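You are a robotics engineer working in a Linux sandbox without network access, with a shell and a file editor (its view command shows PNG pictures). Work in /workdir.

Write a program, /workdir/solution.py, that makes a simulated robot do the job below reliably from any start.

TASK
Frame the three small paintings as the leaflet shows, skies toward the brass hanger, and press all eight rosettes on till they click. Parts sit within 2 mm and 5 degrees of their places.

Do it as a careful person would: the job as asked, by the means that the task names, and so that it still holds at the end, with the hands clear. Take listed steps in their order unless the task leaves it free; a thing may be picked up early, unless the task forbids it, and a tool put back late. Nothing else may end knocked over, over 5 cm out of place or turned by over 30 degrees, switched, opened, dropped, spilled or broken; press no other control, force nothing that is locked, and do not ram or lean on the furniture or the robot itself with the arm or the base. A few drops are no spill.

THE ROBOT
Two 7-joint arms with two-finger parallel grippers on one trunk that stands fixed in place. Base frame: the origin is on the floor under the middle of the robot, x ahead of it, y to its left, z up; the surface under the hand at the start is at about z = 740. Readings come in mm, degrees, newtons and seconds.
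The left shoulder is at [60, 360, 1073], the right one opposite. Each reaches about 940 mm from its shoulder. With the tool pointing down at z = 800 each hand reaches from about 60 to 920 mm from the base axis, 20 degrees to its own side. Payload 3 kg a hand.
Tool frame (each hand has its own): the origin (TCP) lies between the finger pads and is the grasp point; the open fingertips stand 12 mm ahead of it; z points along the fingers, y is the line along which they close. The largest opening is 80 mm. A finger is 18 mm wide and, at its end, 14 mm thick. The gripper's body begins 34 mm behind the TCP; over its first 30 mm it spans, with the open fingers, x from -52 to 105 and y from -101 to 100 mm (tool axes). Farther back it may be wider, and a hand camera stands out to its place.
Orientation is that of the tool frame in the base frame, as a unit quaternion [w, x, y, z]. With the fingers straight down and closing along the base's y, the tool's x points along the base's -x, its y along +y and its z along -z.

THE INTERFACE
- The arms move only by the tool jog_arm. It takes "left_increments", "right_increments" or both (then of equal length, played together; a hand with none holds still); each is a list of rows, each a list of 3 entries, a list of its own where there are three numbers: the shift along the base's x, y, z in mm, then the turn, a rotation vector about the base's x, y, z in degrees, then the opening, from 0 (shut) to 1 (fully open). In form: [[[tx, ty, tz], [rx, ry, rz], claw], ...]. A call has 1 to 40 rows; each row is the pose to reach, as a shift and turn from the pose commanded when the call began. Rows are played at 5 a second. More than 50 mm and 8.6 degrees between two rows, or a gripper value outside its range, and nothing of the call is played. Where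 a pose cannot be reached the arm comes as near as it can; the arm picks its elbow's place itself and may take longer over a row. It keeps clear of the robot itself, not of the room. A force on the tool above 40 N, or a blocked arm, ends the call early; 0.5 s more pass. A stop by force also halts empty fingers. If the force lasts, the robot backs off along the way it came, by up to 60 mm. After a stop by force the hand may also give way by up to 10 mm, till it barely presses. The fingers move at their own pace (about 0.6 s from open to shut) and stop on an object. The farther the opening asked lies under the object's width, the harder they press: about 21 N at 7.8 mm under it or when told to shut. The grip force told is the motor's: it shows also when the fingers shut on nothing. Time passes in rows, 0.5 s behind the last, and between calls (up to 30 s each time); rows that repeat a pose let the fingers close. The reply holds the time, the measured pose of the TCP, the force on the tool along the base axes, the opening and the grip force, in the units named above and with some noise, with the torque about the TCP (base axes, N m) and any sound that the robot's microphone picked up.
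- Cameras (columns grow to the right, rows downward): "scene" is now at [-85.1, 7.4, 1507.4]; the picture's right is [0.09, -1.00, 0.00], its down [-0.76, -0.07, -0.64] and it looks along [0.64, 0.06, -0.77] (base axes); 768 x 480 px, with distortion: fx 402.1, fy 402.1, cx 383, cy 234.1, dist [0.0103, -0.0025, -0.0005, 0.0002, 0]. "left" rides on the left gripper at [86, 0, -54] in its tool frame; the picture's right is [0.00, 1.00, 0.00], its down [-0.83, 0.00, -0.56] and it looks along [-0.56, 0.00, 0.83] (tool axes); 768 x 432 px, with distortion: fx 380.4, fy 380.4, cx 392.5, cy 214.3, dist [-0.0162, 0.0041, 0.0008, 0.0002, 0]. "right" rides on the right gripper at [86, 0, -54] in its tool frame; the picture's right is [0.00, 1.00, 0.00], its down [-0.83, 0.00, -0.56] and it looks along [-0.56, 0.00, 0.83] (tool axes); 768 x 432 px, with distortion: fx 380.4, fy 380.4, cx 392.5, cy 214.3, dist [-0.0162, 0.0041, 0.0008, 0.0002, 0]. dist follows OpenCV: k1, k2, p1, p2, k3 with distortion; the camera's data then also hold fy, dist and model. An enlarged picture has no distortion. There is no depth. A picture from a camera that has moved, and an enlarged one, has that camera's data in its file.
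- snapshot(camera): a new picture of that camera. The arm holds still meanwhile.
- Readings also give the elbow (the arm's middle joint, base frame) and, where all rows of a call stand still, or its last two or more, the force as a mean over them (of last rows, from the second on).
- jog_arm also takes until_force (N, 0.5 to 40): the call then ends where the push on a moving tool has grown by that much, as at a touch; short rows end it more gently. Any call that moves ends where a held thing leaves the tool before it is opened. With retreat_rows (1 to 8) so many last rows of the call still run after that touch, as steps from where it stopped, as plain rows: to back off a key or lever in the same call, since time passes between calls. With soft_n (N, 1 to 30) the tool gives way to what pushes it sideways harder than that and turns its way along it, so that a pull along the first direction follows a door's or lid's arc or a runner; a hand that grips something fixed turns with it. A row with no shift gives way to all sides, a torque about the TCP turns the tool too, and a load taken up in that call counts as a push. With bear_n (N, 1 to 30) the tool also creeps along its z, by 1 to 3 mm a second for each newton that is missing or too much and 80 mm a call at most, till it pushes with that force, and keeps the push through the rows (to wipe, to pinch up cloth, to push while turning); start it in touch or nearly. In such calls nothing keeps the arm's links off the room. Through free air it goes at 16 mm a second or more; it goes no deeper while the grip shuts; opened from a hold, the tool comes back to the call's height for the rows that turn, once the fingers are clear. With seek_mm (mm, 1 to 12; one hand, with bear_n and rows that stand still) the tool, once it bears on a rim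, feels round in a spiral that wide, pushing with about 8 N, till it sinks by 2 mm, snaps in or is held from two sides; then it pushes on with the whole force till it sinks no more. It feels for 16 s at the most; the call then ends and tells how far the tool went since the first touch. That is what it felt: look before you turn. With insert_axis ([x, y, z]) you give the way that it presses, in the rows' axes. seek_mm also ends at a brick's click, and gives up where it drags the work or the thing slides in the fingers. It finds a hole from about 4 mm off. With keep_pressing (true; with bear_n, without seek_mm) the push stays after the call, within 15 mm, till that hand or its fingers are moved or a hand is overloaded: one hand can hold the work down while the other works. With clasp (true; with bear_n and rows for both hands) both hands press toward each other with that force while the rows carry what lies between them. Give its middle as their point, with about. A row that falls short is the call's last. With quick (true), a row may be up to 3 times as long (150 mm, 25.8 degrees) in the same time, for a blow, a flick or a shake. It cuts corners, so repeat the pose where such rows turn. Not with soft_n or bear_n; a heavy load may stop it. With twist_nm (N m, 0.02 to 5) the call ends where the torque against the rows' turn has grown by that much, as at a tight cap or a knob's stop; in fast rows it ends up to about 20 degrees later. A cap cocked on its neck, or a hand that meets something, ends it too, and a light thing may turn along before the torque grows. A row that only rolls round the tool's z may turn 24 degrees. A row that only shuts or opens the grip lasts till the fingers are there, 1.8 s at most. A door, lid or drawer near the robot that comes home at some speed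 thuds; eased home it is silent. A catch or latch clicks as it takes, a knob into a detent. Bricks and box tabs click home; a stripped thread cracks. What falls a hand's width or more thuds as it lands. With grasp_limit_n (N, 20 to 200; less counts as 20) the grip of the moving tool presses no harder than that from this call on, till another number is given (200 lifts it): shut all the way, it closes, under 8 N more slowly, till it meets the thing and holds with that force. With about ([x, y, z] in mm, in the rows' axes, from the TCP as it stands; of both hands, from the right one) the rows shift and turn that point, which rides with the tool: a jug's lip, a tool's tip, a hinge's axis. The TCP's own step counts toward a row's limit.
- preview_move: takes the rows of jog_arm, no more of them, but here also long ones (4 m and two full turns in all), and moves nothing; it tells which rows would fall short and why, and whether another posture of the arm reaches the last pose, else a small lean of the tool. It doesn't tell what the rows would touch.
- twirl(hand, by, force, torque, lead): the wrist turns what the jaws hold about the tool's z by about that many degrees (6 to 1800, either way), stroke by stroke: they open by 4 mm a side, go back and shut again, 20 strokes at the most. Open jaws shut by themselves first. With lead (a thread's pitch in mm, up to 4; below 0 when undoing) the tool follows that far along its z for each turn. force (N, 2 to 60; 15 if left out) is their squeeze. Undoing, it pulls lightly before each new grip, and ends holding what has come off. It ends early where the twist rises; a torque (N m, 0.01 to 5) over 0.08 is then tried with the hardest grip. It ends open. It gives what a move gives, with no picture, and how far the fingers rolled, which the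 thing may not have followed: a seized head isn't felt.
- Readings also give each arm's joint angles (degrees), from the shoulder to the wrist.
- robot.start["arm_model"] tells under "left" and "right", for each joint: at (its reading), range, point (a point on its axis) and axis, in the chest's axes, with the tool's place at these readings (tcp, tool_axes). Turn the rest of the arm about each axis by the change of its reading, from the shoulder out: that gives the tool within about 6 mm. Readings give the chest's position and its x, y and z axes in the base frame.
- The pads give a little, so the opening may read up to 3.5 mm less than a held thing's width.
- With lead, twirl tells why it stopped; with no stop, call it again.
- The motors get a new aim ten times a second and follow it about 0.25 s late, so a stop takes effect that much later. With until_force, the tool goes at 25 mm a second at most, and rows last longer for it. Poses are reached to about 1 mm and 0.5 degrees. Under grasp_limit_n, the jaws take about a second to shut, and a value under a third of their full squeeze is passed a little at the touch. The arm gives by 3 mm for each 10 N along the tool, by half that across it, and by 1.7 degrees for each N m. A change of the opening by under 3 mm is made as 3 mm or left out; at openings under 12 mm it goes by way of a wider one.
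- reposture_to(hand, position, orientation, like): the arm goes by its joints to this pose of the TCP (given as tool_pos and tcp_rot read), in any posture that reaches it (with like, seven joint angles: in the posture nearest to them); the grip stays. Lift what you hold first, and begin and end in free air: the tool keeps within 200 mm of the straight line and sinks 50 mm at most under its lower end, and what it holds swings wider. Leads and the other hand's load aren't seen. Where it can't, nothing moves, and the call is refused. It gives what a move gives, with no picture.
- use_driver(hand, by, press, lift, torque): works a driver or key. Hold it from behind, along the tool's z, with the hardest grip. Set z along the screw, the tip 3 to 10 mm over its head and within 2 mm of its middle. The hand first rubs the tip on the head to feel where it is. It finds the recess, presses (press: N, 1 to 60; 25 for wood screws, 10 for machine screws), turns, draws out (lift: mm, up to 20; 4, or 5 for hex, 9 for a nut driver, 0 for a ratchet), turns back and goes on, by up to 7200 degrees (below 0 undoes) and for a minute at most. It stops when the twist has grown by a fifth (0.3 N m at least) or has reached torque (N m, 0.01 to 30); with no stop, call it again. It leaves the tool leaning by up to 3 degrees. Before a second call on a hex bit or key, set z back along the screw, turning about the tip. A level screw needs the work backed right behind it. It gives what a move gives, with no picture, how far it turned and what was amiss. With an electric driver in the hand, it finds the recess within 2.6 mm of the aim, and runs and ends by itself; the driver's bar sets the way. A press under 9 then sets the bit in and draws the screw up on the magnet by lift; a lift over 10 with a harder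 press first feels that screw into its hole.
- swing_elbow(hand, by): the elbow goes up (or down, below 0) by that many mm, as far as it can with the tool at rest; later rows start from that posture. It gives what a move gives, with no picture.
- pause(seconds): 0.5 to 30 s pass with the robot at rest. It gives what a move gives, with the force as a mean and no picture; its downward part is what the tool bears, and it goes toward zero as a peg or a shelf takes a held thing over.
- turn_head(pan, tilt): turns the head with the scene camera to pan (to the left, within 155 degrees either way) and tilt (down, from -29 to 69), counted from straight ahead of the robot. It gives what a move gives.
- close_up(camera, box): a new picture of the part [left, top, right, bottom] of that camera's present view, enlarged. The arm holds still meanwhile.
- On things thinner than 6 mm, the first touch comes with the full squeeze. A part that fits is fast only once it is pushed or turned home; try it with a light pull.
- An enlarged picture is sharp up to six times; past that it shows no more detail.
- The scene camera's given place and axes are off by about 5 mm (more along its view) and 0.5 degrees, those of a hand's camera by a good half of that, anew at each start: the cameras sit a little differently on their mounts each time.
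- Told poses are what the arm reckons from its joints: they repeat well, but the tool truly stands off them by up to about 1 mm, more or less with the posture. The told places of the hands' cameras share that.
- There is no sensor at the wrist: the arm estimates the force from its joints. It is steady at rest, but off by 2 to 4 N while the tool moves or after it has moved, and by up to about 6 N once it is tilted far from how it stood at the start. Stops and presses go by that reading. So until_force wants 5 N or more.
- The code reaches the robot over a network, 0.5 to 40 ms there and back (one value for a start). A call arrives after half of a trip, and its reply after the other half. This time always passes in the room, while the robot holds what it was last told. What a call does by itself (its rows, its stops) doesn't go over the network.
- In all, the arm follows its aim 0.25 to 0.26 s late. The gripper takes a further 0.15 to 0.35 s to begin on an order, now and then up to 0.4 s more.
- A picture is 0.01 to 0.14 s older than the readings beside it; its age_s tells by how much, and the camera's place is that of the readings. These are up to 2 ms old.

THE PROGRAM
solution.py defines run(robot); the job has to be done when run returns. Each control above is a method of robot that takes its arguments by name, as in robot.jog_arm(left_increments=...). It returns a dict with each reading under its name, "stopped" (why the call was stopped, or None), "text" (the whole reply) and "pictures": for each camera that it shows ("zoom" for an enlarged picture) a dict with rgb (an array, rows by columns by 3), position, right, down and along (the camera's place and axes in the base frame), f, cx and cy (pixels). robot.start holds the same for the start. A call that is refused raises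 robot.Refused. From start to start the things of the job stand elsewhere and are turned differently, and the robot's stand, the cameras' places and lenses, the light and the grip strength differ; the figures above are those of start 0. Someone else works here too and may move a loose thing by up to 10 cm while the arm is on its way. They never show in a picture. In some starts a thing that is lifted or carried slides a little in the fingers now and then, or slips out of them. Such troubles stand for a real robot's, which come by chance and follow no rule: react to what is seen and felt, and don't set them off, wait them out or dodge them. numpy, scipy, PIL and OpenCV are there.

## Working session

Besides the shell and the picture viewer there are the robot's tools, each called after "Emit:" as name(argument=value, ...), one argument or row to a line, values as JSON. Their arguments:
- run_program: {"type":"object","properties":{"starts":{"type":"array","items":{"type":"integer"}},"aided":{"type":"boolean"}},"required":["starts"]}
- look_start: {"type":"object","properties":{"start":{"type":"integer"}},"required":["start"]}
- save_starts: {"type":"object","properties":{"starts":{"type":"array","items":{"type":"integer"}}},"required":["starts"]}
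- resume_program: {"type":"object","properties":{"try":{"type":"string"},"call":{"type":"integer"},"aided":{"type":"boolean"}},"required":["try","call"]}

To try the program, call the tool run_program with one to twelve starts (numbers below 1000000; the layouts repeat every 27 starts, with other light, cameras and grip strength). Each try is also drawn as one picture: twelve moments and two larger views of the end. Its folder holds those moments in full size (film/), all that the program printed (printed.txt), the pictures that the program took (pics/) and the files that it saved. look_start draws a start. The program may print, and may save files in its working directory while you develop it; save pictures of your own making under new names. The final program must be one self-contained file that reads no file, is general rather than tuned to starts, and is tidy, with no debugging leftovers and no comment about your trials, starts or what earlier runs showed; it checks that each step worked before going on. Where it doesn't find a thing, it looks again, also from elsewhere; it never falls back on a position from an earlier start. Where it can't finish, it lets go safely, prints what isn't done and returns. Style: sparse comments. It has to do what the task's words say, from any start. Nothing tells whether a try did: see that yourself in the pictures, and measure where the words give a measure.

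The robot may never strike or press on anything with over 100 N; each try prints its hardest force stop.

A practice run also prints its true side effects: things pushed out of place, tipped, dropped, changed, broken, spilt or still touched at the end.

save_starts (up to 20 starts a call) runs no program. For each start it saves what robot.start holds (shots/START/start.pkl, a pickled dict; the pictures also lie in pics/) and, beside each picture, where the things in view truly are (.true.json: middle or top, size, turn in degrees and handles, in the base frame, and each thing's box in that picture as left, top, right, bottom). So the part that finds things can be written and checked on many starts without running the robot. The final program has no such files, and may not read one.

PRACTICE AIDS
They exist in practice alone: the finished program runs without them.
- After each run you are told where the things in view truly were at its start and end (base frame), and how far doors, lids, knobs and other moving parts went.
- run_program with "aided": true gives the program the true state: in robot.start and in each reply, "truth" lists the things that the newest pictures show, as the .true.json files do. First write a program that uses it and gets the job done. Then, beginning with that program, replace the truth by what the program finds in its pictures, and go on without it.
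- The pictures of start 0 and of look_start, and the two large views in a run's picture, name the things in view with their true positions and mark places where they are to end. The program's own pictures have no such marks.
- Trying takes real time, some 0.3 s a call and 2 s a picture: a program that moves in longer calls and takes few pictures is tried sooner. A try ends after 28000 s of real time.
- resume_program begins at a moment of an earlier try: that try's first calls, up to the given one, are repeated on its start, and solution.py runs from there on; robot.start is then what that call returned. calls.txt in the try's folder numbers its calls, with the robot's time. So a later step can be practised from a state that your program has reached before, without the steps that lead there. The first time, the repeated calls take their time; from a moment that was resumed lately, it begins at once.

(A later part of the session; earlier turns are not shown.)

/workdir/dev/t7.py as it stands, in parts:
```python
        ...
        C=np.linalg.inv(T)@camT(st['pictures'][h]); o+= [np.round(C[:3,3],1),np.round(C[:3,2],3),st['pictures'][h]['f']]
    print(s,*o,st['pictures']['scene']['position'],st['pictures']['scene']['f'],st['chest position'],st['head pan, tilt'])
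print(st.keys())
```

View /workdir/tmp/a.png

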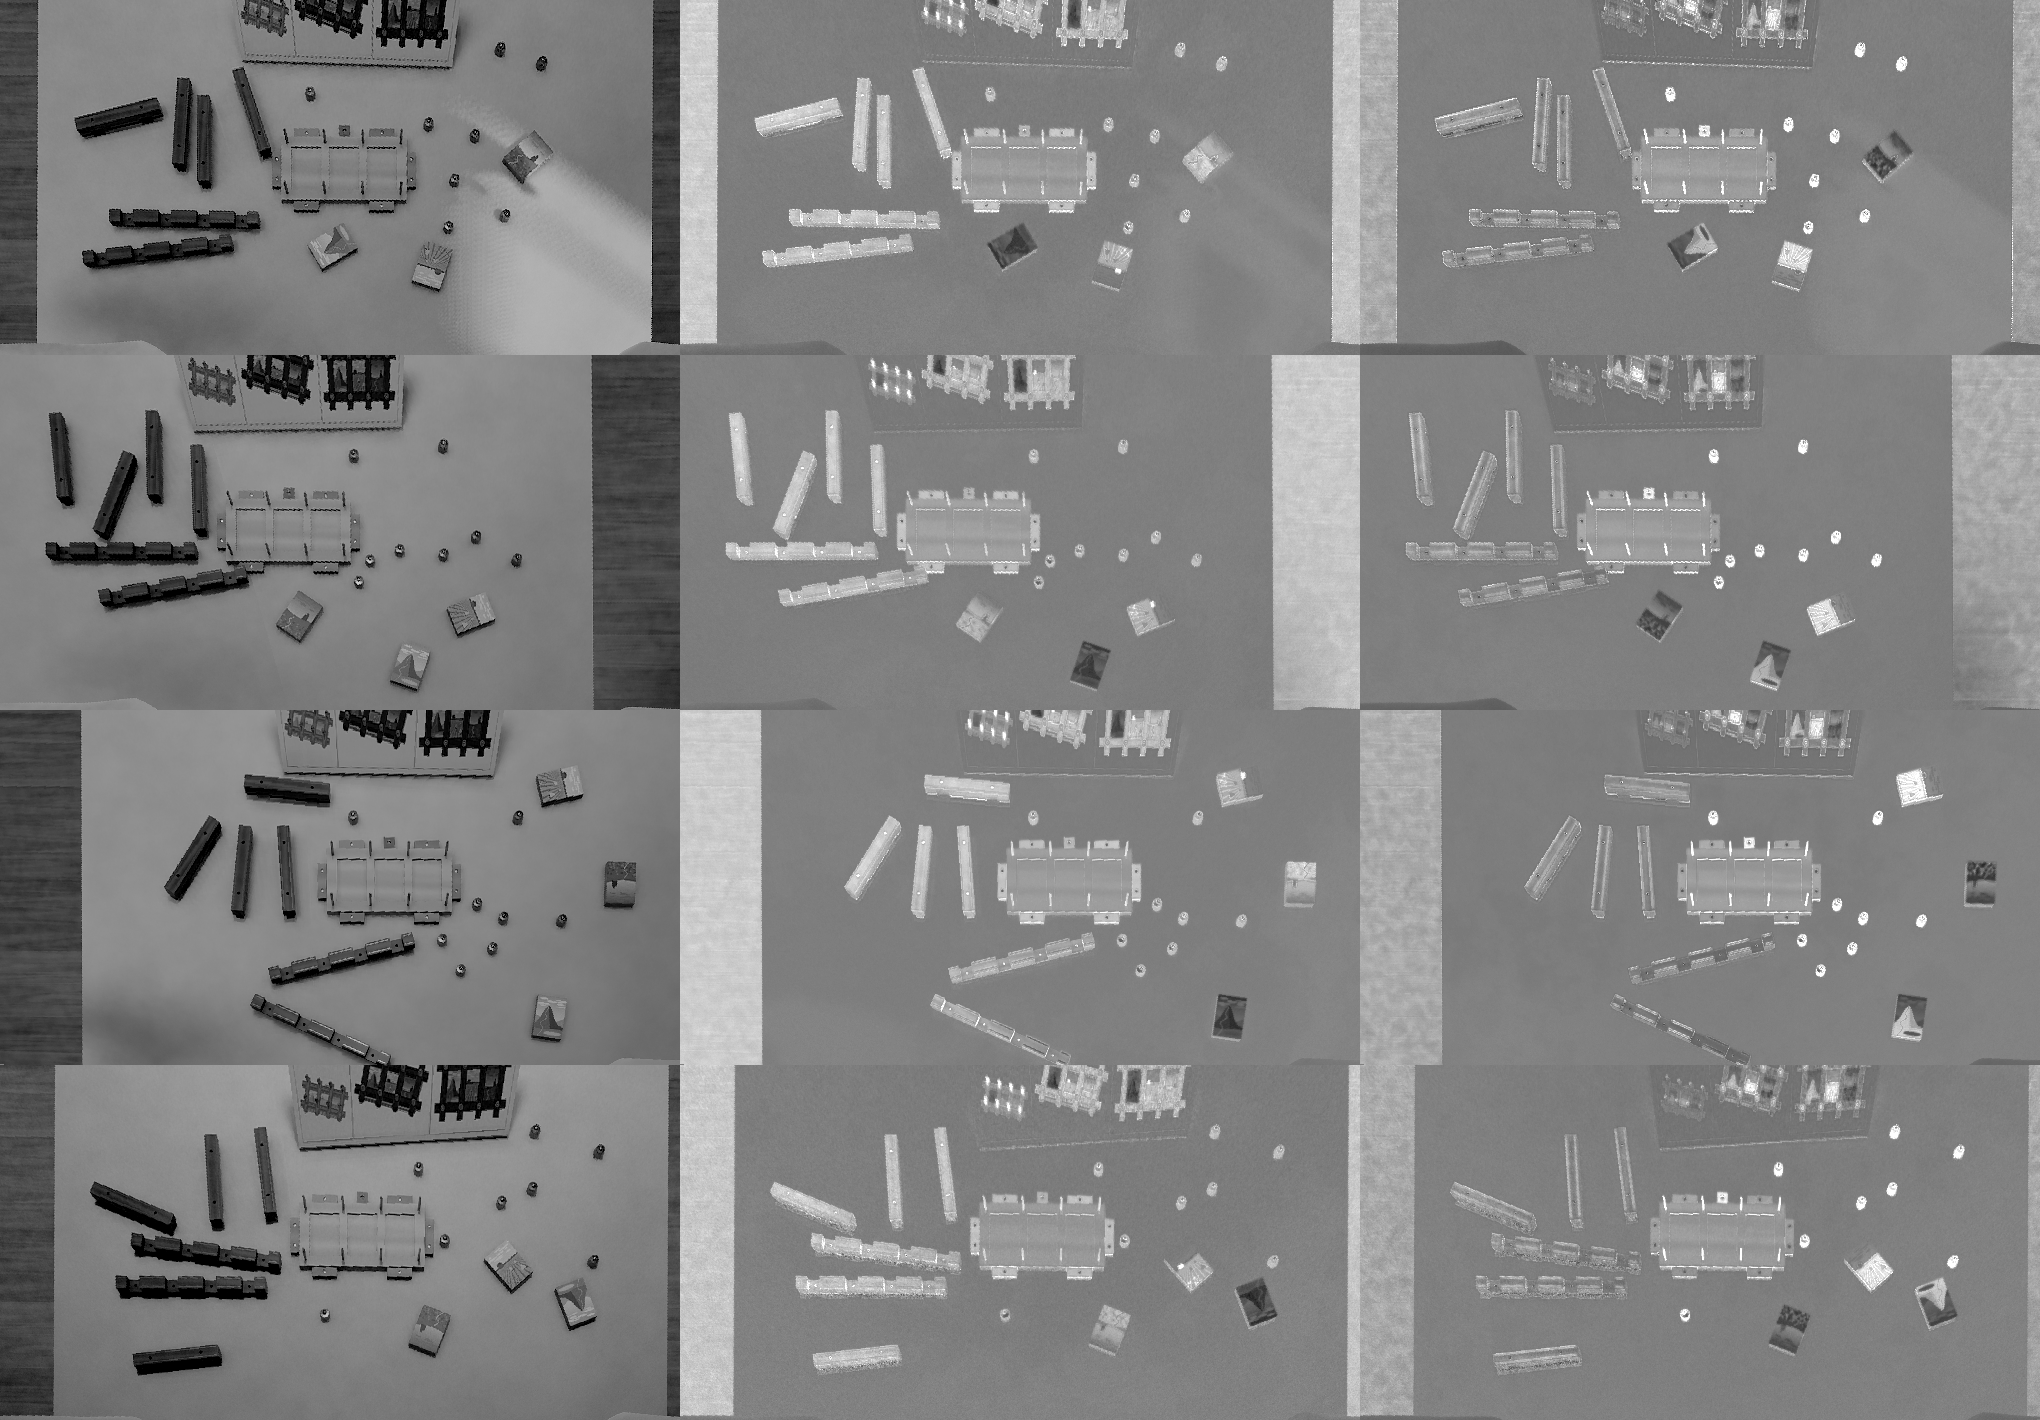

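```bash
mkdir -p /workdir/src; cd /workdir; cat > src/a_geom.py <<'E'
"""Assemble the triple picture frame: paintings, long rails, short rails, rosettes.

Lengths are in mm, angles in degrees, poses are 4x4 matrices in the robot's base frame.
"""
import itertools
from collections import namedtuple
from functools import cached_property

import cv2
import numpy as np
from numpy.linalg import inv, norm
from scipy.ndimage import maximum_filter, maximum_filter1d
from scipy.optimize import least_squares
from scipy.spatial.transform import Rotation

TABLE = 740.0
SIDE = {"left": 1, "right": -1}
SAME = np.eye(4)
DOWN = np.diag([-1.0, 1.0, -1.0, 1.0])

Thing = namedtuple("Thing", "shape pose")


# ---------------------------------------------------------------- poses

def frame(shift=(0, 0, 0), turn=(0, 0, 0)):
    pose = np.eye(4)
    pose[:3, :3] = Rotation.from_rotvec(turn, degrees=True).as_matrix()
    pose[:3, 3] = shift
    return pose


def flat(x=0.0, y=0.0, z=0.0, yaw=0.0):
    c, s = np.cos(np.radians(yaw)), np.sin(np.radians(yaw))
    return np.array([[c, -s, 0, x], [s, c, 0, y], [0, 0, 1, z], [0, 0, 0, 1]])


def raised(pose, by):
    return flat(z=by) @ pose


def apply(pose, points):
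    return np.asarray(points) @ pose[:3, :3].T + pose[:3, 3]


def turn_of(pose):
    return Rotation.from_matrix(pose[:3, :3]).as_rotvec(degrees=True)


def yaw_of(pose):
    return np.degrees(np.arctan2(-pose[0, 1], pose[1, 1]))


def lean_of(pose):
    return np.degrees(np.arccos(np.clip(pose[2, 2], -1, 1)))


def wrap(angle, period=360):
    return (angle + period / 2) % period - period / 2


def gap(a, b):
    """Distance and angle between two poses."""
    return norm(a[:3, 3] - b[:3, 3]), norm(turn_of(inv(a) @ b))


# ---------------------------------------------------------------- shapes

def box(x, y, z):
    """A box from three spans; a single number is a half width."""
    return np.array([(-s, s) if np.isscalar(s) else sorted(s) for s in (x, y, z)], float).T


def corners(solid):
    return np.array(list(itertools.product(*solid.T)))


def line(a, b):
    a, b = np.array(a, float), np.array(b, float)
    length = norm(b - a)
    count = max(1, round(length / np.clip(length / 12, 1.5, 6)))
    points = a + np.outer((np.arange(count) + 0.5) / count, b - a)
    return np.hstack([points, np.tile((b - a) / length, (count, 1))])


def ring(x, y, z, radius, count=24, wave=0.0):
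    def at(angle):
        r = radius + wave * np.cos(10 * angle)
        return np.c_[x + r * np.cos(angle), y + r * np.sin(angle), np.full(count, z)]
    angle = np.arange(count) * 2 * np.pi / count
    along = at(angle + 0.01) - at(angle - 0.01)
    return np.hstack([at(angle), along / norm(along, axis=1)[:, None]])


def box_edges(solids):
    """Points and directions along the edges of a union of boxes."""
    solids = np.array(solids)
    edges = np.vstack([line(a, b) for solid in solids
                       for a, b in itertools.combinations(corners(solid), 2) if (a != b).sum() == 1])
    edges = np.unique(edges.round(4), axis=0)
    points, along = edges[:, :3], edges[:, 3:]
    filled = 0
    for u, v in itertools.product((-0.05, 0.05), repeat=2):
        probe = (points + 0.01 * along + u * np.roll(along, 1, 1) + v * np.roll(along, 2, 1))[:, None]
        filled = filled + ((probe > solids[:, 0]) & (probe < solids[:, 1])).all(2).any(1)
    return edges[filled % 2 == 1]


def stripes(x0, x1):
    lines = [line((x0, y, 18), (x1, y, 18)) for y in (-9.4, -7.6, 7.6, 9.4)]
    return lines + [line((x, y - 0.9, 18), (x, y + 0.9, 18)) for x in (x0, x1) for y in (-8.5, 8.5)]


class Shape:
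    """Boxes that fill a thing, the edges that show on it, and its upright round posts."""

    def __init__(self, solids, edges=(), posts=()):
        self.solids = np.array(solids).reshape(-1, 2, 3)
        self.edges = np.vstack([np.zeros((0, 6)), *edges])
        self.posts = posts

    def outline(self, eye):
        edges = [self.edges]
        for x, y, radius, z0, z1 in self.posts:
            across = np.array([y - eye[1], eye[0] - x])
            across *= radius / norm(across)
            edges += [line((*foot, z0), (*foot, z1)) for foot in ((x, y) + across, (x, y) - across)]
        return np.vstack(edges)

    def hides(self, points, eye):
        ray = eye - points
        ray = np.where(np.abs(ray) < 1e-6, 1e-6, ray)[:, None]
        a = (self.solids[:, 0] + 0.03 - points[:, None]) / ray
        b = (self.solids[:, 1] - 0.03 - points[:, None]) / ray
        enter, leave = np.minimum(a, b).max(2), np.maximum(a, b).min(2)
        return ((leave > np.maximum(enter, 0)) & (enter < 1)).any(1)


class Kind(Shape):
    """A loose part: x is its length, the fingers close along y, z starts at its foot.

    bands: its colours along x against the table; tips: fingertip heights over its foot, the
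    shallow one first; spots: where along x it can be gripped; period: its symmetry about z.
    """

    def __init__(self, name, size, bands, tips, spots, period, *geometry):
        super().__init__(*geometry)
        self.name, self.size, self.bands = name, np.array(size, float), np.array(bands)
        self.tips, self.spots, self.period = tips, spots, period
        self.bulk = box(size[0] / 2, size[1] / 2, (0, size[2]))


def make_painting(name, bands):
    solids = [box(41.5, 29, (0, 9))]
    return Kind(name + " painting", (83, 58, 9), bands, (4.2, 1.8), (0, 10, -10, 20, -20, 30, -30),
                360, solids, [box_edges(solids)])


def make_long_rail():
    solids = [box(146.5, 7.5, (0, 6.4)), box(146.5, 12, (6.4, 9))]
    marks = [ring(x, 0, 9, 2.72) for x in (-112.5, -37.5, 37.5, 112.5)]
    for x0, x1 in ((-146.5, -125), (-100, -50), (-25, 25), (50, 100), (125, 146.5)):
        solids.append(box((x0, x1), 12, (9, 18)))
        marks += stripes(max(x0 + 3, -142.8), min(x1 - 3, 142.8))
    spots = (0, 15, -15, 60, -60, 75, -75, 90, -90, 136, -136)
    return Kind("long rail", (293, 24, 18), [WALNUT], (8.5, 3), spots, 180,
                solids, [box_edges(solids), *marks])


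def make_short_rail():
    solids = [box(84, 12, (9, 18))]
    for span in ((-84, -62.5), (-37.5, 37.5), (62.5, 84)):
        solids += [box(span, 12, (6.5, 9)), box(span, 7.7, (0, 6.5))]
    marks = [ring(x, 0, 18, 3.0, 36) for x in (-50, 50)] + stripes(-80.5, 80.5)
    spots = (0, 12, -12, 24, -24, 40, -40, 55, -55, 74, -74)
    return Kind("short rail", (168, 24, 18), [WALNUT], (8.5, 3), spots, 180,
                solids, [box_edges(solids), *marks])


def make_rosette():
    solids = [box(x, y, (0, 8.2)) for x, y in ((9.2, 2), (8.1, 4.7), (6.6, 6.6), (4.7, 8.1), (2, 9.2))]
    solids += [box(5.6, 5.6, (8.2, 10)), box(2.8, 2.8, (10, 12.6))]
    marks = [ring(0, 0, 0, 10.0, 100, 0.45), ring(0, 0, 10.2, 8.67, 80, 0.4), ring(0, 0, 10.7, 4.6, 40)]
    return Kind("rosette", (20, 20, 13.4), [BRASS], (2.2,), (0,), 36, solids, marks, [(0, 0, 10.2, 0.5, 8)])


def make_board():
    solids = [box(62.8, 125, (0, 6))] + [box((42.35 * s, 62.8 * s), 125, (6, 9)) for s in (-1, 1)]
    for span in ((-125, -104.85), (-45.15, -29.85), (29.85, 45.15), (104.85, 125)):
        solids.append(box(42.35, span, (6, 9)))
    edges = box_edges(solids)
    marks = [edges[edges[:, 2] > 5]] + [ring(x, y, PIN_TOP, 1.25, 8) for x, y in PINS]
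    solids += [box((x - 2, x + 2), (y - 2, y + 2), (9, PIN_TOP - 0.5)) for x, y in PINS]
    return Shape(solids, marks, [(x, y, 2.5, 10, PIN_TOP - 2) for x, y in PINS])


def make_cleats():
    solids = [box((62 * s, 82.5 * s), (49 * t, 101 * t), (0, 7.3)) for s in (-1, 1) for t in (-1, 1)]
    solids += [box(36, (124 * s, 144.5 * s), (0, 7.3)) for s in (-1, 1)]
    return Shape(solids + [box((62, 90), 11.5, (0, 7.3))])


def make_gripper(opening):
    solids = [box(30, 101, (-110, -34)), box((-52, -27), 19, (-110, -45)), box((72, 106), 16, (-80, -38))]
    for s in (-1, 1):
        inner = opening / 2 + 0.6
        solids += [box(9.5, (s * inner, s * (inner + 14)), (-7, 12)),
                   box(11, (s * (inner + 3), s * (inner + 21)), (-16, -7)),
                   box(12, (s * (inner + 5), s * (inner + 28)), (-34, -16))]
    return Shape(solids)


def on_leaflet(across, up):
    across, up = np.broadcast_arrays(across, up)
    return np.stack([0.5075 * up, across, 2 + 0.8616 * up], -1)


def make_leaflet():
    lines = [((-213.5, v), (213.5, v)) for v in (0, 305)] + [((u, 0), (u, 305)) for u in (-213.5, 213.5)]
    lines += [((-204, v), (204, v)) for v in (7.3, 140.7, 274.7)]
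    lines += [((u, 7.3), (u, 274.7)) for u in (-204, 204)] + [((u, 7.3), (u, 140.7)) for u in (-68, 68)]
    return Shape([], [line(on_leaflet(*a), on_leaflet(*b)) for a, b in lines])


PINS = [(x, y) for y in (112.5, 37.5, -37.5, -112.5) for x in (50, -50)]
PIN_TOP = 34.5

# Colours are log ratios to the table: brightness, red over green, green over blue.
WALNUT, BRASS, PINE = (-0.85, 0.24, 0.06), (-0.5, 0.17, 0.5), (0.0, 0.11, 0.17)
HILL = make_painting("hill", [(-0.3, -0.24, 0.2), (-0.3, -0.26, 0.1), (0, -0.22, -0.25)])
FIELD = make_painting("field", [(-0.15, 0.18, 0.6), (-0.1, 0.15, 0.4), (0.1, 0.02, 0.08)])
MOOR = make_painting("moor", [(-0.55, 0.2, -0.28), (-0.3, 0.2, -0.15), (-0.3, 0.1, -0.25)])
PAINTINGS = (HILL, FIELD, MOOR)
LONG_RAIL, SHORT_RAIL, ROSETTE = make_long_rail(), make_short_rail(), make_rosette()
BOARD, CLEATS, LEAFLET = make_board(), make_cleats(), make_leaflet()
LEAFLET_BULK = Shape([box((0.589 * z - 10, 330), 217, (z, z + 12)) for z in range(0, 270, 12)])


E
cat > src/b_vision.py <<'E'
# ---------------------------------------------------------------- vision

class View:
    """An undistorted picture with its camera; error is the camera's mounting error."""

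    def __init__(self, picture, error=SAME):
        axes = np.array([picture[key] for key in ("right", "down", "along")]).T
        self.told = frame(picture["position"], turn_of(axes))
        self.pose = self.told @ error
        self.lens = np.array([[picture["f"], 0, picture["cx"]], [0, picture["f"], picture["cy"]], [0, 0, 1]])
        rgb = np.asarray(picture["rgb"], np.float32)
        self.size = rgb.shape[1::-1]
        if picture.get("dist") is not None:
            maps = cv2.initUndistortRectifyMap(self.lens, np.array(picture["dist"], float), None,
                                               self.lens, self.size, cv2.CV_32FC1)
            rgb = cv2.remap(rgb, *maps, cv2.INTER_CUBIC, borderMode=cv2.BORDER_REPLICATE)
        self.rgb = rgb.clip(0, 255)

    @property
    def eye(self):
        return self.pose[:3, 3]

    def project(self, points, pose=SAME):
        rays = apply(inv(self.pose) @ pose, points) @ self.lens.T
        return rays[..., :2] / np.maximum(rays[..., 2:], 1)

    def shows(self, pixels, border=4):
        return ((pixels > border) & (pixels < np.subtract(self.size, border + 1))).all(-1)

    def colours(self, points):
        """Log brightness and two log colour ratios at a grid of points."""
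        pixels = self.project(points).astype(np.float32)
        rgb = cv2.remap(cv2.blur(self.rgb, (3, 3)), pixels, None, cv2.INTER_LINEAR)
        r, g, b = np.moveaxis(np.log(rgb + 10), -1, 0)
        return np.stack([(r + g + b) / 3, r - g, g - b], -1), self.shows(pixels, 1)

    @cached_property
    def tones(self):
        return cv2.GaussianBlur(np.log(self.rgb + 25), (0, 0), 0.7)

    @cached_property
    def edge_distance(self):
        """For each of 12 directions, every pixel's distance to an edge that runs that way."""
        tones = cv2.GaussianBlur(self.tones, (0, 0), 0.7)
        dx, dy = (cv2.Sobel(tones, cv2.CV_32F, *order) / 8 for order in ((1, 0), (0, 1)))
        xx, xy, yy = (dx * dx).sum(2), (dx * dy).sum(2), (dy * dy).sum(2)
        angle, strength = np.arctan2(2 * xy, xx - yy) / 2, np.sqrt(xx + yy)
        strength *= 100 / max(np.median(strength), 0.003)
        dx, dy = ((strength * part(angle)).clip(-30000, 30000).astype(np.int16) for part in (np.cos, np.sin))
        edges = cv2.Canny(dx, dy, 220, 350, L2gradient=True) > 0
        return np.array([
            cv2.distanceTransform(np.uint8(~edges | (np.cos(2 * angle - k * np.pi / 6) < 0.8)), cv2.DIST_L2, 3)
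            for k in range(12)])

    def edge_offsets(self, pixels, normals, width):
        """Offset along each normal to the nearest clear edge, and how clear it is."""
        steps = np.arange(-2 * width - 2, 2 * width + 2.1, 0.5)
        spots = pixels[:, None] + steps[:, None] * normals[:, None]
        along = (normals @ [[0, 1], [-1, 0]])[:, None]
        profile = sum(cv2.remap(self.tones, np.float32(spots + k * along), None, cv2.INTER_CUBIC)
                      for k in (-1.5, 0, 1.5)) / 3
        slope, steps = norm(profile[:, 2:] - profile[:, :-2], axis=2), steps[2:-2]
        before, here, after = slope[:, :-2], slope[:, 1:-1], slope[:, 2:]
        merit = (here > before) * (here >= after) * np.minimum(here, 0.1) * np.exp(-0.5 * (steps / width) ** 2)
        pick = np.arange(len(pixels)), merit.argmax(1)
        a, b, c = before[pick], here[pick], after[pick]
        offsets = steps[pick[1]] + 0.25 * np.clip((a - c) / np.minimum(a - 2 * b + c, -1e-6), -1, 1)
        return offsets, (merit[pick] > 0.008) * np.minimum(b / 0.06, 1)


def visible_edges(view, group, pose, blockers):
    """Edge points and directions of a group, in its own frame, that the view can show."""
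    eye = apply(inv(pose), view.eye)
    points, along = [], []
    for shape, place in group:
        edges = shape.outline(apply(inv(place), eye))
        points.append(apply(place, edges[:, :3]))
        along.append(edges[:, 3:] @ place[:3, :3].T)
    points, along = np.vstack(points), np.vstack(along)
    ray = points - eye
    seen = view.shows(view.project(points, pose), 6) & (norm(np.cross(ray, along), axis=1) > 0.2 * norm(ray, axis=1))
    for shape, place in [*group, *((b.shape, inv(pose) @ b.pose) for b in blockers)]:
        seen[seen] = ~shape.hides(apply(inv(place), points[seen]), apply(inv(place), eye))
    return points[seen], along[seen]


def linearise(view, points, along, pose, change):
    """Pixels and normals of edge points, and how a change of pose moves them along the normals."""
    def at(spots, change):
        return view.project(spots, pose @ frame(change[:3], change[3:]))
    pixels = at(points, change)
    normals = (at(points + 0.1 * along, change) - pixels) @ [[0, 1], [-1, 0]]
    normals /= norm(normals, axis=1)[:, None] + 1e-9
    rates = [((at(points, change + 0.01 * axis) - pixels) * normals).sum(1) / 0.01 for axis in np.eye(6)]
    bins = np.round(np.arctan2(normals[:, 1], normals[:, 0]) * 12 / np.pi).astype(int) % 12
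    return pixels, normals, np.array(rates).T, bins


def search(view, points, along, pose, spread, count=2000):
    """The change of pose within the spread that lays the most edge points on edges."""
    random = np.random.default_rng(0)
    keep = random.permutation(len(points))[:260]
    points = points[keep]
    _, _, rates, bins = linearise(view, points, along[keep], pose, np.zeros(6))
    stiffness = (rates * spread).T @ (rates * spread) / len(points)
    tolerance = 2.0
    while np.sqrt(1 + 2 * np.linalg.eigvalsh(stiffness) / tolerance ** 2).prod() > count / 8:
        tolerance *= 1.2
    camera = view.lens @ (inv(view.pose) @ pose)[:3]
    tries = random.uniform(-1, 1, (count, 6))
    for tolerance in np.geomspace(1.5 * tolerance, 2, 3 + int(2 * np.log2(tolerance / 2))):
        changes = tries * spread
        rays = np.float32(camera[:, :3] @ Rotation.from_rotvec(changes[:, 3:], degrees=True).as_matrix())
        rays = rays @ np.float32(points.T) + np.float32(changes[:, :3] @ camera[:, :3].T + camera[:, 3])[..., None]
        u, v = (np.int32(rays[:, k] / rays[:, 2] + 0.5).clip(0, view.size[k] - 1) for k in (0, 1))
        merit = np.maximum(0, 1 - view.edge_distance[bins, v, u] / tolerance).mean(1)
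        best = tries[np.argsort(0.01 * (tries ** 2).sum(1) - merit)[:count // 12]]
        scatter = np.linalg.cholesky(inv(stiffness / (0.2 * tolerance) ** 2 + 16 * np.eye(6)))
        tries = np.repeat(best, 8, 0)
        tries = np.vstack([best, (tries + random.normal(size=tries.shape) @ scatter.T).clip(-1, 1)])
    return best[0] * spread


def locate(view, group, pose, spread, blockers=()):
    """Fit a group of shapes to the picture, within a spread of shifts and turns about a pose.

    Returns the pose and the share of the group's edges that the picture bears out.
    """
    spread = np.array(spread, float)
    points, along = visible_edges(view, group, pose, blockers)
    if len(points) < 15:
        return pose, 0.0
    change = search(view, points, along, pose, spread)
    points, along = visible_edges(view, group, pose @ frame(change[:3], change[3:]), blockers)
    if len(points) < 15:
        return pose, 0.0
    for width in (3, 2, 2, 1.5, 1.2, 1.2):
        pixels, normals, rates, bins = linearise(view, points, along, pose, change)
        offsets, clearness = view.edge_offsets(pixels, normals, width)
        step = np.zeros(6)
        for _ in range(4):
            weights = clearness / (1 + ((offsets - rates @ step) / (0.5 * width)) ** 2) * min(1, 150 / len(points))
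            step = np.linalg.solve(rates.T * weights @ rates + np.diag(1 / spread ** 2),
                                   rates.T * weights @ offsets - change / spread ** 2)
        change = change + step
    u, v = np.clip(pixels + 0.5, 0, np.subtract(view.size, 1)).astype(int).T
    return pose @ frame(change[:3], change[3:]), np.mean(view.edge_distance[bins, v, u] < 1.5)


def alone(shape):
    return [Thing(shape, SAME)]


def level(pose, z=TABLE):
    return flat(pose[0, 3], pose[1, 3], z, yaw_of(pose))


def calibrate(sightings):
    """The board's pose and each camera's mounting error, from (camera, view, board pose) fits."""
    cameras = sorted({camera for camera, _, _ in sightings})
    marks = np.array([(x, y, z) for x, y in PINS for z in (9, 22)])
    start = level(sightings[-1][2])
    sigma = np.concatenate([[30, 30, 5]] + [[5] * 3 + [0.5] * 3 if c == "scene" else [2.5] * 3 + [0.3] * 3
                                            for c in cameras])

    def unpack(x):
        errors = {c: frame(e[:3], e[3:]) for c, e in zip(cameras, x[3:].reshape(-1, 6))}
        return start @ flat(x[0], x[1], 0, x[2]), errors

    def misfit(x):
        board, errors = unpack(x)
        misses = [view.project(marks, view.pose @ inv(view.told @ errors[camera]) @ board)
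                  - view.project(marks, seen) for camera, view, seen in sightings]
        return np.concatenate([np.ravel(misses), x / sigma])

    result = least_squares(misfit, np.zeros(len(sigma)))
    return *unpack(result.x), np.abs(result.fun[:-len(sigma)]).max()


class TopView:
    """The table seen from above, as colours relative to the bare table."""

    CELL = 3.0
    XS, YS = np.arange(252, 1040, CELL), np.arange(-651, 790, CELL)
    HEIGHT = TABLE + 7

    def __init__(self, view):
        self.view = view
        grid = np.stack(np.broadcast_arrays(self.XS[:, None], self.YS, self.HEIGHT), -1)
        colours, shown = view.colours(grid)
        colours -= np.median(colours[shown & (np.abs(grid[..., 1]) < 400)], axis=0)
        strange = ~shown | (norm(colours[..., 1:], axis=2) > 0.1)
        self.table = shown & (strange.mean(0) < 0.8) & (strange.mean(1) < 0.8)[:, None]
        colours[~self.table] = 0
        colours[..., 0] -= cv2.medianBlur(np.uint8((colours[..., 0] * 50 + 128).clip(0, 255)), 51) / 50 - 2.56
        self.colours = np.float32(colours * self.table[..., None])

    def silhouette(self, things, margin):
        mask = np.zeros(self.table.shape, np.uint8)
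        for shape, pose in things:
            for solid in shape.solids:
                rays = apply(pose, corners(solid + [[-margin], [margin]] * np.array([1, 1, 0]))) - self.view.eye
                spots = self.view.eye + rays * (self.HEIGHT - self.view.eye[2]) / rays[:, 2:]
                cells = (spots[:, 1::-1] - (self.YS[0], self.XS[0])) / self.CELL
                cv2.fillConvexPoly(mask, cv2.convexHull(np.int32(cells.round())), 1)
        return mask > 0

    def blank(self, things, margin):
        self.colours[self.silhouette(things, margin)] = 0

    def matches(self, size, bands, yaws, count):
        """The poses where a rectangle of colour bands on bare table fits best, with their merit."""
        weights = np.float32([0.2, 1.3, 0.8])
        colours = self.colours * weights
        energy = (colours ** 2).sum(2)
        reach = int((norm(size[:2]) / 2 + 16) / self.CELL)
        x, y = np.mgrid[-reach:reach + 1, -reach:reach + 1] * self.CELL
        best, best_yaw = np.zeros(energy.shape), np.zeros(energy.shape)
        for yaw in yaws:
            u, v = np.tensordot(flat(yaw=-yaw)[:2, :2], [x, y], 1)
            outside = np.maximum(np.abs(u) - size[0] / 2, np.abs(v) - size[1] / 2)
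            band = np.int32((u / size[0] + 0.5) * len(bands)).clip(0, len(bands) - 1)
            pattern = np.float32(np.array(bands)[band] * weights * np.clip(1 - outside / 4, 0, 1)[..., None])
            own = (pattern ** 2).sum()
            shared = sum(cv2.filter2D(colours[..., k], -1, pattern[..., k]) for k in range(3))
            there = cv2.filter2D(energy, -1, np.float32(outside < 11))
            merit = shared / np.sqrt(own * np.maximum(there, 0.3 * own))
            best_yaw[merit > best] = yaw
            best = np.maximum(best, merit)
        peaks = np.argwhere((best == maximum_filter(best, 7)) & (best > 0.5))
        peaks = sorted(peaks, key=lambda cell: -best[tuple(cell)])[:count]
        return [(flat(self.XS[i], self.YS[j], TABLE, best_yaw[i, j]), best[i, j]) for i, j in peaks]


def footprint(thing, margin=0.0):
    spots = apply(thing.pose, corners(thing.shape.bulk + [[-margin], [margin]]))
    return cv2.convexHull(np.float32(spots[:, :2]))


def overlap(a, b, margin):
    return cv2.intersectConvexConvex(footprint(a, margin), footprint(b))[0] > 0


def find_parts(top, wanted):
    """The loose parts in a top view; wanted tells how many there are of each kind."""
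    found = []
    for kind, count in wanted.items():
        step = 360 if kind is ROSETTE else 10 if kind in PAINTINGS else 4
        for pose, merit in top.matches(kind.size, kind.bands, range(0, kind.period, step), 2 * count + 4):
            if kind is not ROSETTE:
                pose, support = locate(top.view, alone(kind), pose, (14, 8, 0.3, 0.1, 0.1, step))
                merit *= min(1, 0.4 + support)
            found.append((merit, Thing(kind, level(pose))))
    parts = []
    for merit, part in sorted(found, key=lambda entry: -entry[0]):
        room = sum(other.shape is part.shape for other in parts) < wanted[part.shape]
        if merit > 0.55 and room and not any(overlap(part, other, -3) for other in parts):
            parts.append(part)
    return parts


def stitch(tiles, focal=950):
    """One wide picture from enlarged pictures that share a camera pose."""
    spans = np.array([[(np.array(corner) - (t["cx"], t["cy"])) * focal / t["f"]
                       for corner in ((0, 0), t["rgb"].shape[1::-1])] for t in tiles])
    low, high = spans[:, 0].min(0), spans[:, 1].max(0)
    size = tuple(int(n) for n in high - low)
    total, weight = 0, 1e-6
    for tile, span in zip(tiles, spans):
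        warp = np.c_[np.eye(2) * focal / tile["f"], span[0] - low]
        fade = cv2.distanceTransform(np.pad(np.ones(np.subtract(tile["rgb"].shape[:2], 2), np.uint8), 1),
                                     cv2.DIST_L1, 3) ** 3
        fade = cv2.warpAffine(fade, warp, size)[..., None]
        total = total + fade * cv2.warpAffine(np.float32(tile["rgb"]), warp, size, flags=cv2.INTER_CUBIC)
        weight = weight + fade
    return dict(tiles[0], rgb=total / weight, f=focal, cx=-low[0], cy=-low[1])


E
cat > dev/h.py <<'E'
import sys,json,glob,time,os
src=''.join(open(f).read() for f in sorted(glob.glob('/workdir/src/[a-y]_*.py')))
exec(compile(src,'core','exec'))
np.set_printoptions(precision=2,suppress=True,linewidth=200)
def loadf(f):
    p=json.load(open(f[:-4]+'.json')); p['rgb']=cv2.imread(f)[:,:,::-1].copy(); return p
def load(run,i):
    run=glob.glob(f'/workdir/runs/{run}*')[0] if not os.path.isdir(f'/workdir/runs/{run}') else f'/workdir/runs/{run}'
    return loadf(sorted(glob.glob(f'{run}/pics/{int(i):03d}_*.png'))[0])
def draw(view,items,blockers=(),gamma=.75,up=1):
    im=np.ascontiguousarray((np.clip(view.rgb/255,0,1)**gamma*255).astype('u1')[:,:,::-1])
    if up!=1: im=cv2.resize(im,None,fx=up,fy=up,interpolation=cv2.INTER_CUBIC)
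    for k,(group,pose) in enumerate(items):
        P,D=visible_edges(view,group,pose,blockers)
        for u,v in (view.project(P,pose)+.5)*up-.5: im[int(round(v)),int(round(u))]=[(0,255,0),(255,255,0),(255,0,255)][k%3]
    return im
def mont(I,cols,name='/workdir/tmp/a.png'):
    h=max(i.shape[0] for i in I); w=max(i.shape[1] for i in I)
    I=[cv2.copyMakeBorder(i,0,h-i.shape[0],0,w-i.shape[1],0) for i in I]
    while len(I)%cols: I.append(I[0]*0)
    cv2.imwrite(name,np.vstack([np.hstack(I[j:j+cols]) for j in range(0,len(I),cols)]))
def p6(T): return np.r_[T[:3,3],turn_of(T)]
def kind_of(t):
    n=t['name']
    return HILL if 'hill' in n else FIELD if 'field' in n else MOOR if 'moor' in n else LONG_RAIL if 'long' in n else SHORT_RAIL if 'short' in n else ROSETTE if 'rosette' in n else None
def true_thing(t):
    k=kind_of(t); return Thing(k,flat(t['centre'][0],t['centre'][1],TABLE,t['yaw']+(90 if k in PAINTINGS else 18 if k is ROSETTE else 0)))
E
cat > dev/u1.py <<'E'
from h import *
import pickle
I=[];out={}
for s in map(int,sys.argv[1:]):
    t0=time.time()
    d=f'/workdir/runs/008_start{s}'
    v=View(stitch([loadf(f) for f in sorted(glob.glob(d+'/pics/*_zoom.png'))]))
    top=TopView(v)
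    best=max((locate(v,alone(BOARD),p,(14,14,1,.5,.5,6))+(m,) for p,m in top.matches((130,255),[PINE],range(-30,31,6),3)),key=lambda r:r[1])
    B=best[0]; S=[('scene',v,B)]; sup=[best[1]]
    for h in SIDE:
        for f in sorted(glob.glob(d+f'/pics/*_{h}.png'))[1:]:
            w=View(loadf(f)); p,q=locate(w,alone(BOARD),level(B),(22,22,6,.6,.6,2),[Thing(make_gripper(80),w.told@inv(frame([86,0,-54],turn_of(np.array([[0,1,0],[-.8272,0,-.5618],[-.5618,0,.8272]]).T))))])
            S.append((h,w,p)); sup.append(q)
            if len(sys.argv)==2: I.append(draw(w,[(alone(BOARD),p)]))
    board,err,res=calibrate(S)
    print(s,'sup',np.array(sup),'m %.2f res %.2f'%(best[2],res),p6(board)[[0,1,5]],p6(err['left']),p6(err['right']),p6(err['scene']),'t %.1f'%(time.time()-t0))
    out[s]=(board,err)
if I: mont(I,2)
else: pickle.dump(out,open('/workdir/tmp/cal.pkl','wb'))
E
cd dev; python3 u1.py 0 1 2 3 4 5 6 7 8 9 10 11
```

```text
0 sup [0.86 0.   0.   0.   0.   0.   0.  ] m 0.80 res 0.24 [663.91  22.56  -0.16] [ 0. -0.  0. -0. -0.  0.] [ 0. -0.  0. -0. -0.  0.] [ 0.06 -1.79  1.43 -0.15 -0.   -0.02] t 0.9
1 sup [0.87 0.   0.   0.   0.   0.   0.  ] m 0.83 res 0.21 [663.21 -14.07  -0.15] [ 0. -0. -0. -0. -0.  0.] [ 0. -0.  0. -0. -0.  0.] [-0.15 -1.62  1.   -0.11  0.01 -0.02] t 0.8
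2 sup [0.87 0.   0.   0.   0.   0.   0.  ] m 0.81 res 0.28 [665.87 -14.19   0.19] [ 0. -0. -0. -0. -0.  0.] [ 0. -0.  0. -0. -0.  0.] [-0.71 -1.79  1.15 -0.12  0.04 -0.12] t 0.8
3 sup [0.87 0.   0.   0.   0.   0.   0.  ] m 0.80 res 0.11 [661.44  72.83  -0.22] [-0. -0. -0. -0.  0.  0.] [ 0. -0. -0. -0. -0.  0.] [ 0.41 -0.68  0.2  -0.03 -0.02  0.07] t 1.0
4 sup [0.88 0.   0.   0.   0.   0.   0.  ] m 0.81 res 0.15 [656.4   29.07   0.07] [ 0. -0. -0. -0. -0.  0.] [ 0. -0. -0. -0. -0.  0.] [ 0.33 -0.88  1.02 -0.09 -0.02  0.06] t 0.8
5 sup [0.85 0.   0.   0.   0.   0.   0.  ] m 0.85 res 0.12 [659.23 177.07  -0.27] [-0. -0.  0. -0.  0. -0.] [-0.  0. -0.  0.  0. -0.] [-0.16 -0.71  0.51 -0.05  0.01 -0.06] t 0.9
6 sup [0.63 0.   0.   0.   0.   0.   0.  ] m 0.81 res 0.51 [645.17 -20.49   0.49] [-0.  0.  0.  0.  0. -0.] [-0.01  0.    0.    0.    0.   -0.  ] [ 1.09  3.2  -2.06  0.22 -0.06  0.21] t 0.9
7 sup [0.85 0.   0.   0.   0.   0.   0.  ] m 0.82 res 0.18 [649.17 184.31  -0.12] [ 0.  0.  0.  0. -0.  0.] [ 0. -0.  0. -0. -0.  0.] [-0.38  1.23 -0.99  0.11  0.03 -0.07] t 0.9
8 sup [0.88 0.   0.   0.   0.   0.   0.  ] m 0.79 res 0.24 [654.05  38.37  -0.2 ] [-0.  0.  0.  0.  0. -0.] [-0.  0.  0.  0.  0. -0.] [-0.97  0.94 -0.38  0.06  0.06 -0.23] t 0.7
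9 sup [0.87 0.   0.   0.   0.   0.   0.  ] m 0.82 res 0.11 [658.52 -17.55   0.1 ] [-0. -0. -0. -0. -0. -0.] [ 0. -0. -0. -0. -0. -0.] [-0.54 -0.46 -0.12 -0.    0.04 -0.11] t 0.9
10 sup [0.89 0.   0.   0.   0.   0.   0.  ] m 0.81 res 0.15 [703.03  28.87   0.23] [-0.  0. -0.  0.  0. -0.] [-0.  0. -0.  0.  0. -0.] [ 0.57  0.49 -0.81  0.07 -0.04  0.14] t 0.8
11 sup [0.86 0.   0.   0.   0.   0.   0.  ] m 0.81 res 0.13 [658.8   36.55  -0.27] [ 0. -0.  0. -0. -0.  0.] [ 0. -0. -0. -0. -0.  0.] [-0.59 -0.48  0.12 -0.02  0.03 -0.14] t 0.8
```

```bash
cd /workdir; python3 - <<'E'
s=open('src/a_geom.py').read()
s=s.replace('''def make_gripper(opening):
    solids = [box(30, 101, (-110, -34)), box((-52, -27), 19, (-110, -45)), box((72, 106), 16, (-80, -38))]
''','''def make_fingers(opening):
    solids = []
''')
open('src/a_geom.py','w').write(s)
E
sed -i 's/make_gripper/make_fingers/' dev/u1.py; cd dev; python3 u1.py 0 1 2 3 4 5 6 7 8 9 10 11; python3 u1.py 6
```

```text
0 sup [0.86 0.92 0.91 0.89 0.93 0.92 0.9 ] m 0.80 res 1.19 [659.27  30.93   0.24] [ 0.42  2.87 -0.49  0.18  0.09 -0.  ] [-0.7   0.07 -1.59  0.17 -0.12 -0.03] [-2.19 -0.3  -0.74 -0.23 -0.33 -0.28] t 1.7
1 sup [0.87 0.91 0.92 0.87 0.93 0.91 0.88] m 0.83 res 1.93 [659.56 -18.72   0.23] [ 0.71  1.45 -5.1   0.26  0.08 -0.05] [ 0.69  0.96  2.03  0.06  0.1  -0.19] [ 2.75 -0.4  -0.77 -0.18  0.13 -0.31] t 1.5
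2 sup [0.87 0.89 0.9  0.84 0.91 0.89 0.88] m 0.81 res 2.22 [660.   -21.28  -0.01] [ 0.47  0.42 -3.65  0.11  0.1   0.29] [ 3.29 -0.27  1.99  0.12  0.28 -0.  ] [ 1.72  0.09 -1.68 -0.23  0.31  0.01] t 1.6
3 sup [0.87 0.92 0.91 0.88 0.89 0.92 0.89] m 0.80 res 3.11 [658.86  80.1   -0.06] [-0.54 -4.42 -0.97 -0.26  0.22  0.11] [-2.25 -0.56  5.14  0.19 -0.12  0.08] [-2.08 -0.24 -0.54 -0.05 -0.29 -0.03] t 1.4
4 sup [0.88 0.88 0.9  0.87 0.89 0.86 0.86] m 0.81 res 1.84 [660.9   29.59  -0.03] [-2.   -1.1   0.5   0.14 -0.26  0.04] [2.28 1.38 1.17 0.05 0.1  0.17] [-0.   -2.45  3.39  0.01 -0.02  0.13] t 1.4
5 sup [0.85 0.92 0.95 0.84 0.91 0.94 0.91] m 0.85 res 1.54 [661.03 179.91  -0.03] [-0.15  2.9  -4.47  0.07  0.26  0.15] [-1.7   2.57 -0.33 -0.04 -0.36 -0.09] [-0.32 -1.62  1.64 -0.01 -0.08 -0.23] t 1.4
6 sup [0.63 0.89 0.92 0.88 0.94 0.91 0.88] m 0.81 res 1.18 [660.18 -19.69  -0.13] [ 1.25  0.56 -5.47 -0.1   0.03  0.11] [-2.58  2.54  0.51  0.1   0.08 -0.04] [-1.4  -1.83  5.73  0.53 -0.02  0.67] t 1.5
7 sup [0.85 0.91 0.92 0.8  0.89 0.92 0.9 ] m 0.82 res 1.76 [660.41 181.46  -0.49] [  0.72  -1.13 -12.39  -0.17  -0.24  -0.19] [ 0.14  2.09  3.11 -0.1  -0.13  0.47] [ 0.18 -2.55  4.28  0.32  0.25  0.17] t 1.5
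8 sup [0.88 0.91 0.94 0.89 0.89 0.9  0.91] m 0.79 res 1.83 [660.76  28.93  -0.01] [-0.23  0.38 -3.9  -0.02 -0.21  0.14] [2.94 0.26 0.78 0.11 0.29 0.16] [ 3.01 -1.41  2.95  0.22  0.36 -0.39] t 1.4
9 sup [0.87 0.89 0.92 0.89 0.92 0.86 0.85] m 0.82 res 1.99 [661.03 -18.97  -0.23] [ 0.41  1.82 -3.99  0.11 -0.02  0.25] [ 1.48 -0.97 -2.23  0.26 -0.16 -0.38] [-1.06 -1.42  1.12  0.04  0.11  0.12] t 1.4
10 sup [0.89 0.89 0.89 0.86 0.88 0.86 0.88] m 0.81 res 1.04 [709.91  31.65   0.07] [-0.54  0.38 -2.91  0.34 -0.1  -0.16] [-2.32 -2.89 -2.37 -0.06 -0.08 -0.21] [-0.81 -1.94  2.73  0.21 -0.11  0.25] t 1.4
11 sup [0.86 0.86 0.9  0.87 0.91 0.85 0.89] m 0.81 res 2.27 [661.49  30.49  -0.1 ] [-0.32  2.8   2.87 -0.02 -0.29 -0.04] [-0.75 -0.94  3.97 -0.02  0.02  0.13] [ 2.25 -1.25  1.28  0.02  0.22 -0.28] t 1.4
6 sup [0.63 0.89 0.92 0.88 0.94 0.91 0.88] m 0.81 res 1.18 [660.18 -19.69  -0.13] [ 1.25  0.56 -5.47 -0.1   0.03  0.11] [-2.58  2.54  0.51  0.1   0.08 -0.04] [-1.4  -1.83  5.73  0.53 -0.02  0.67] t 1.6
```

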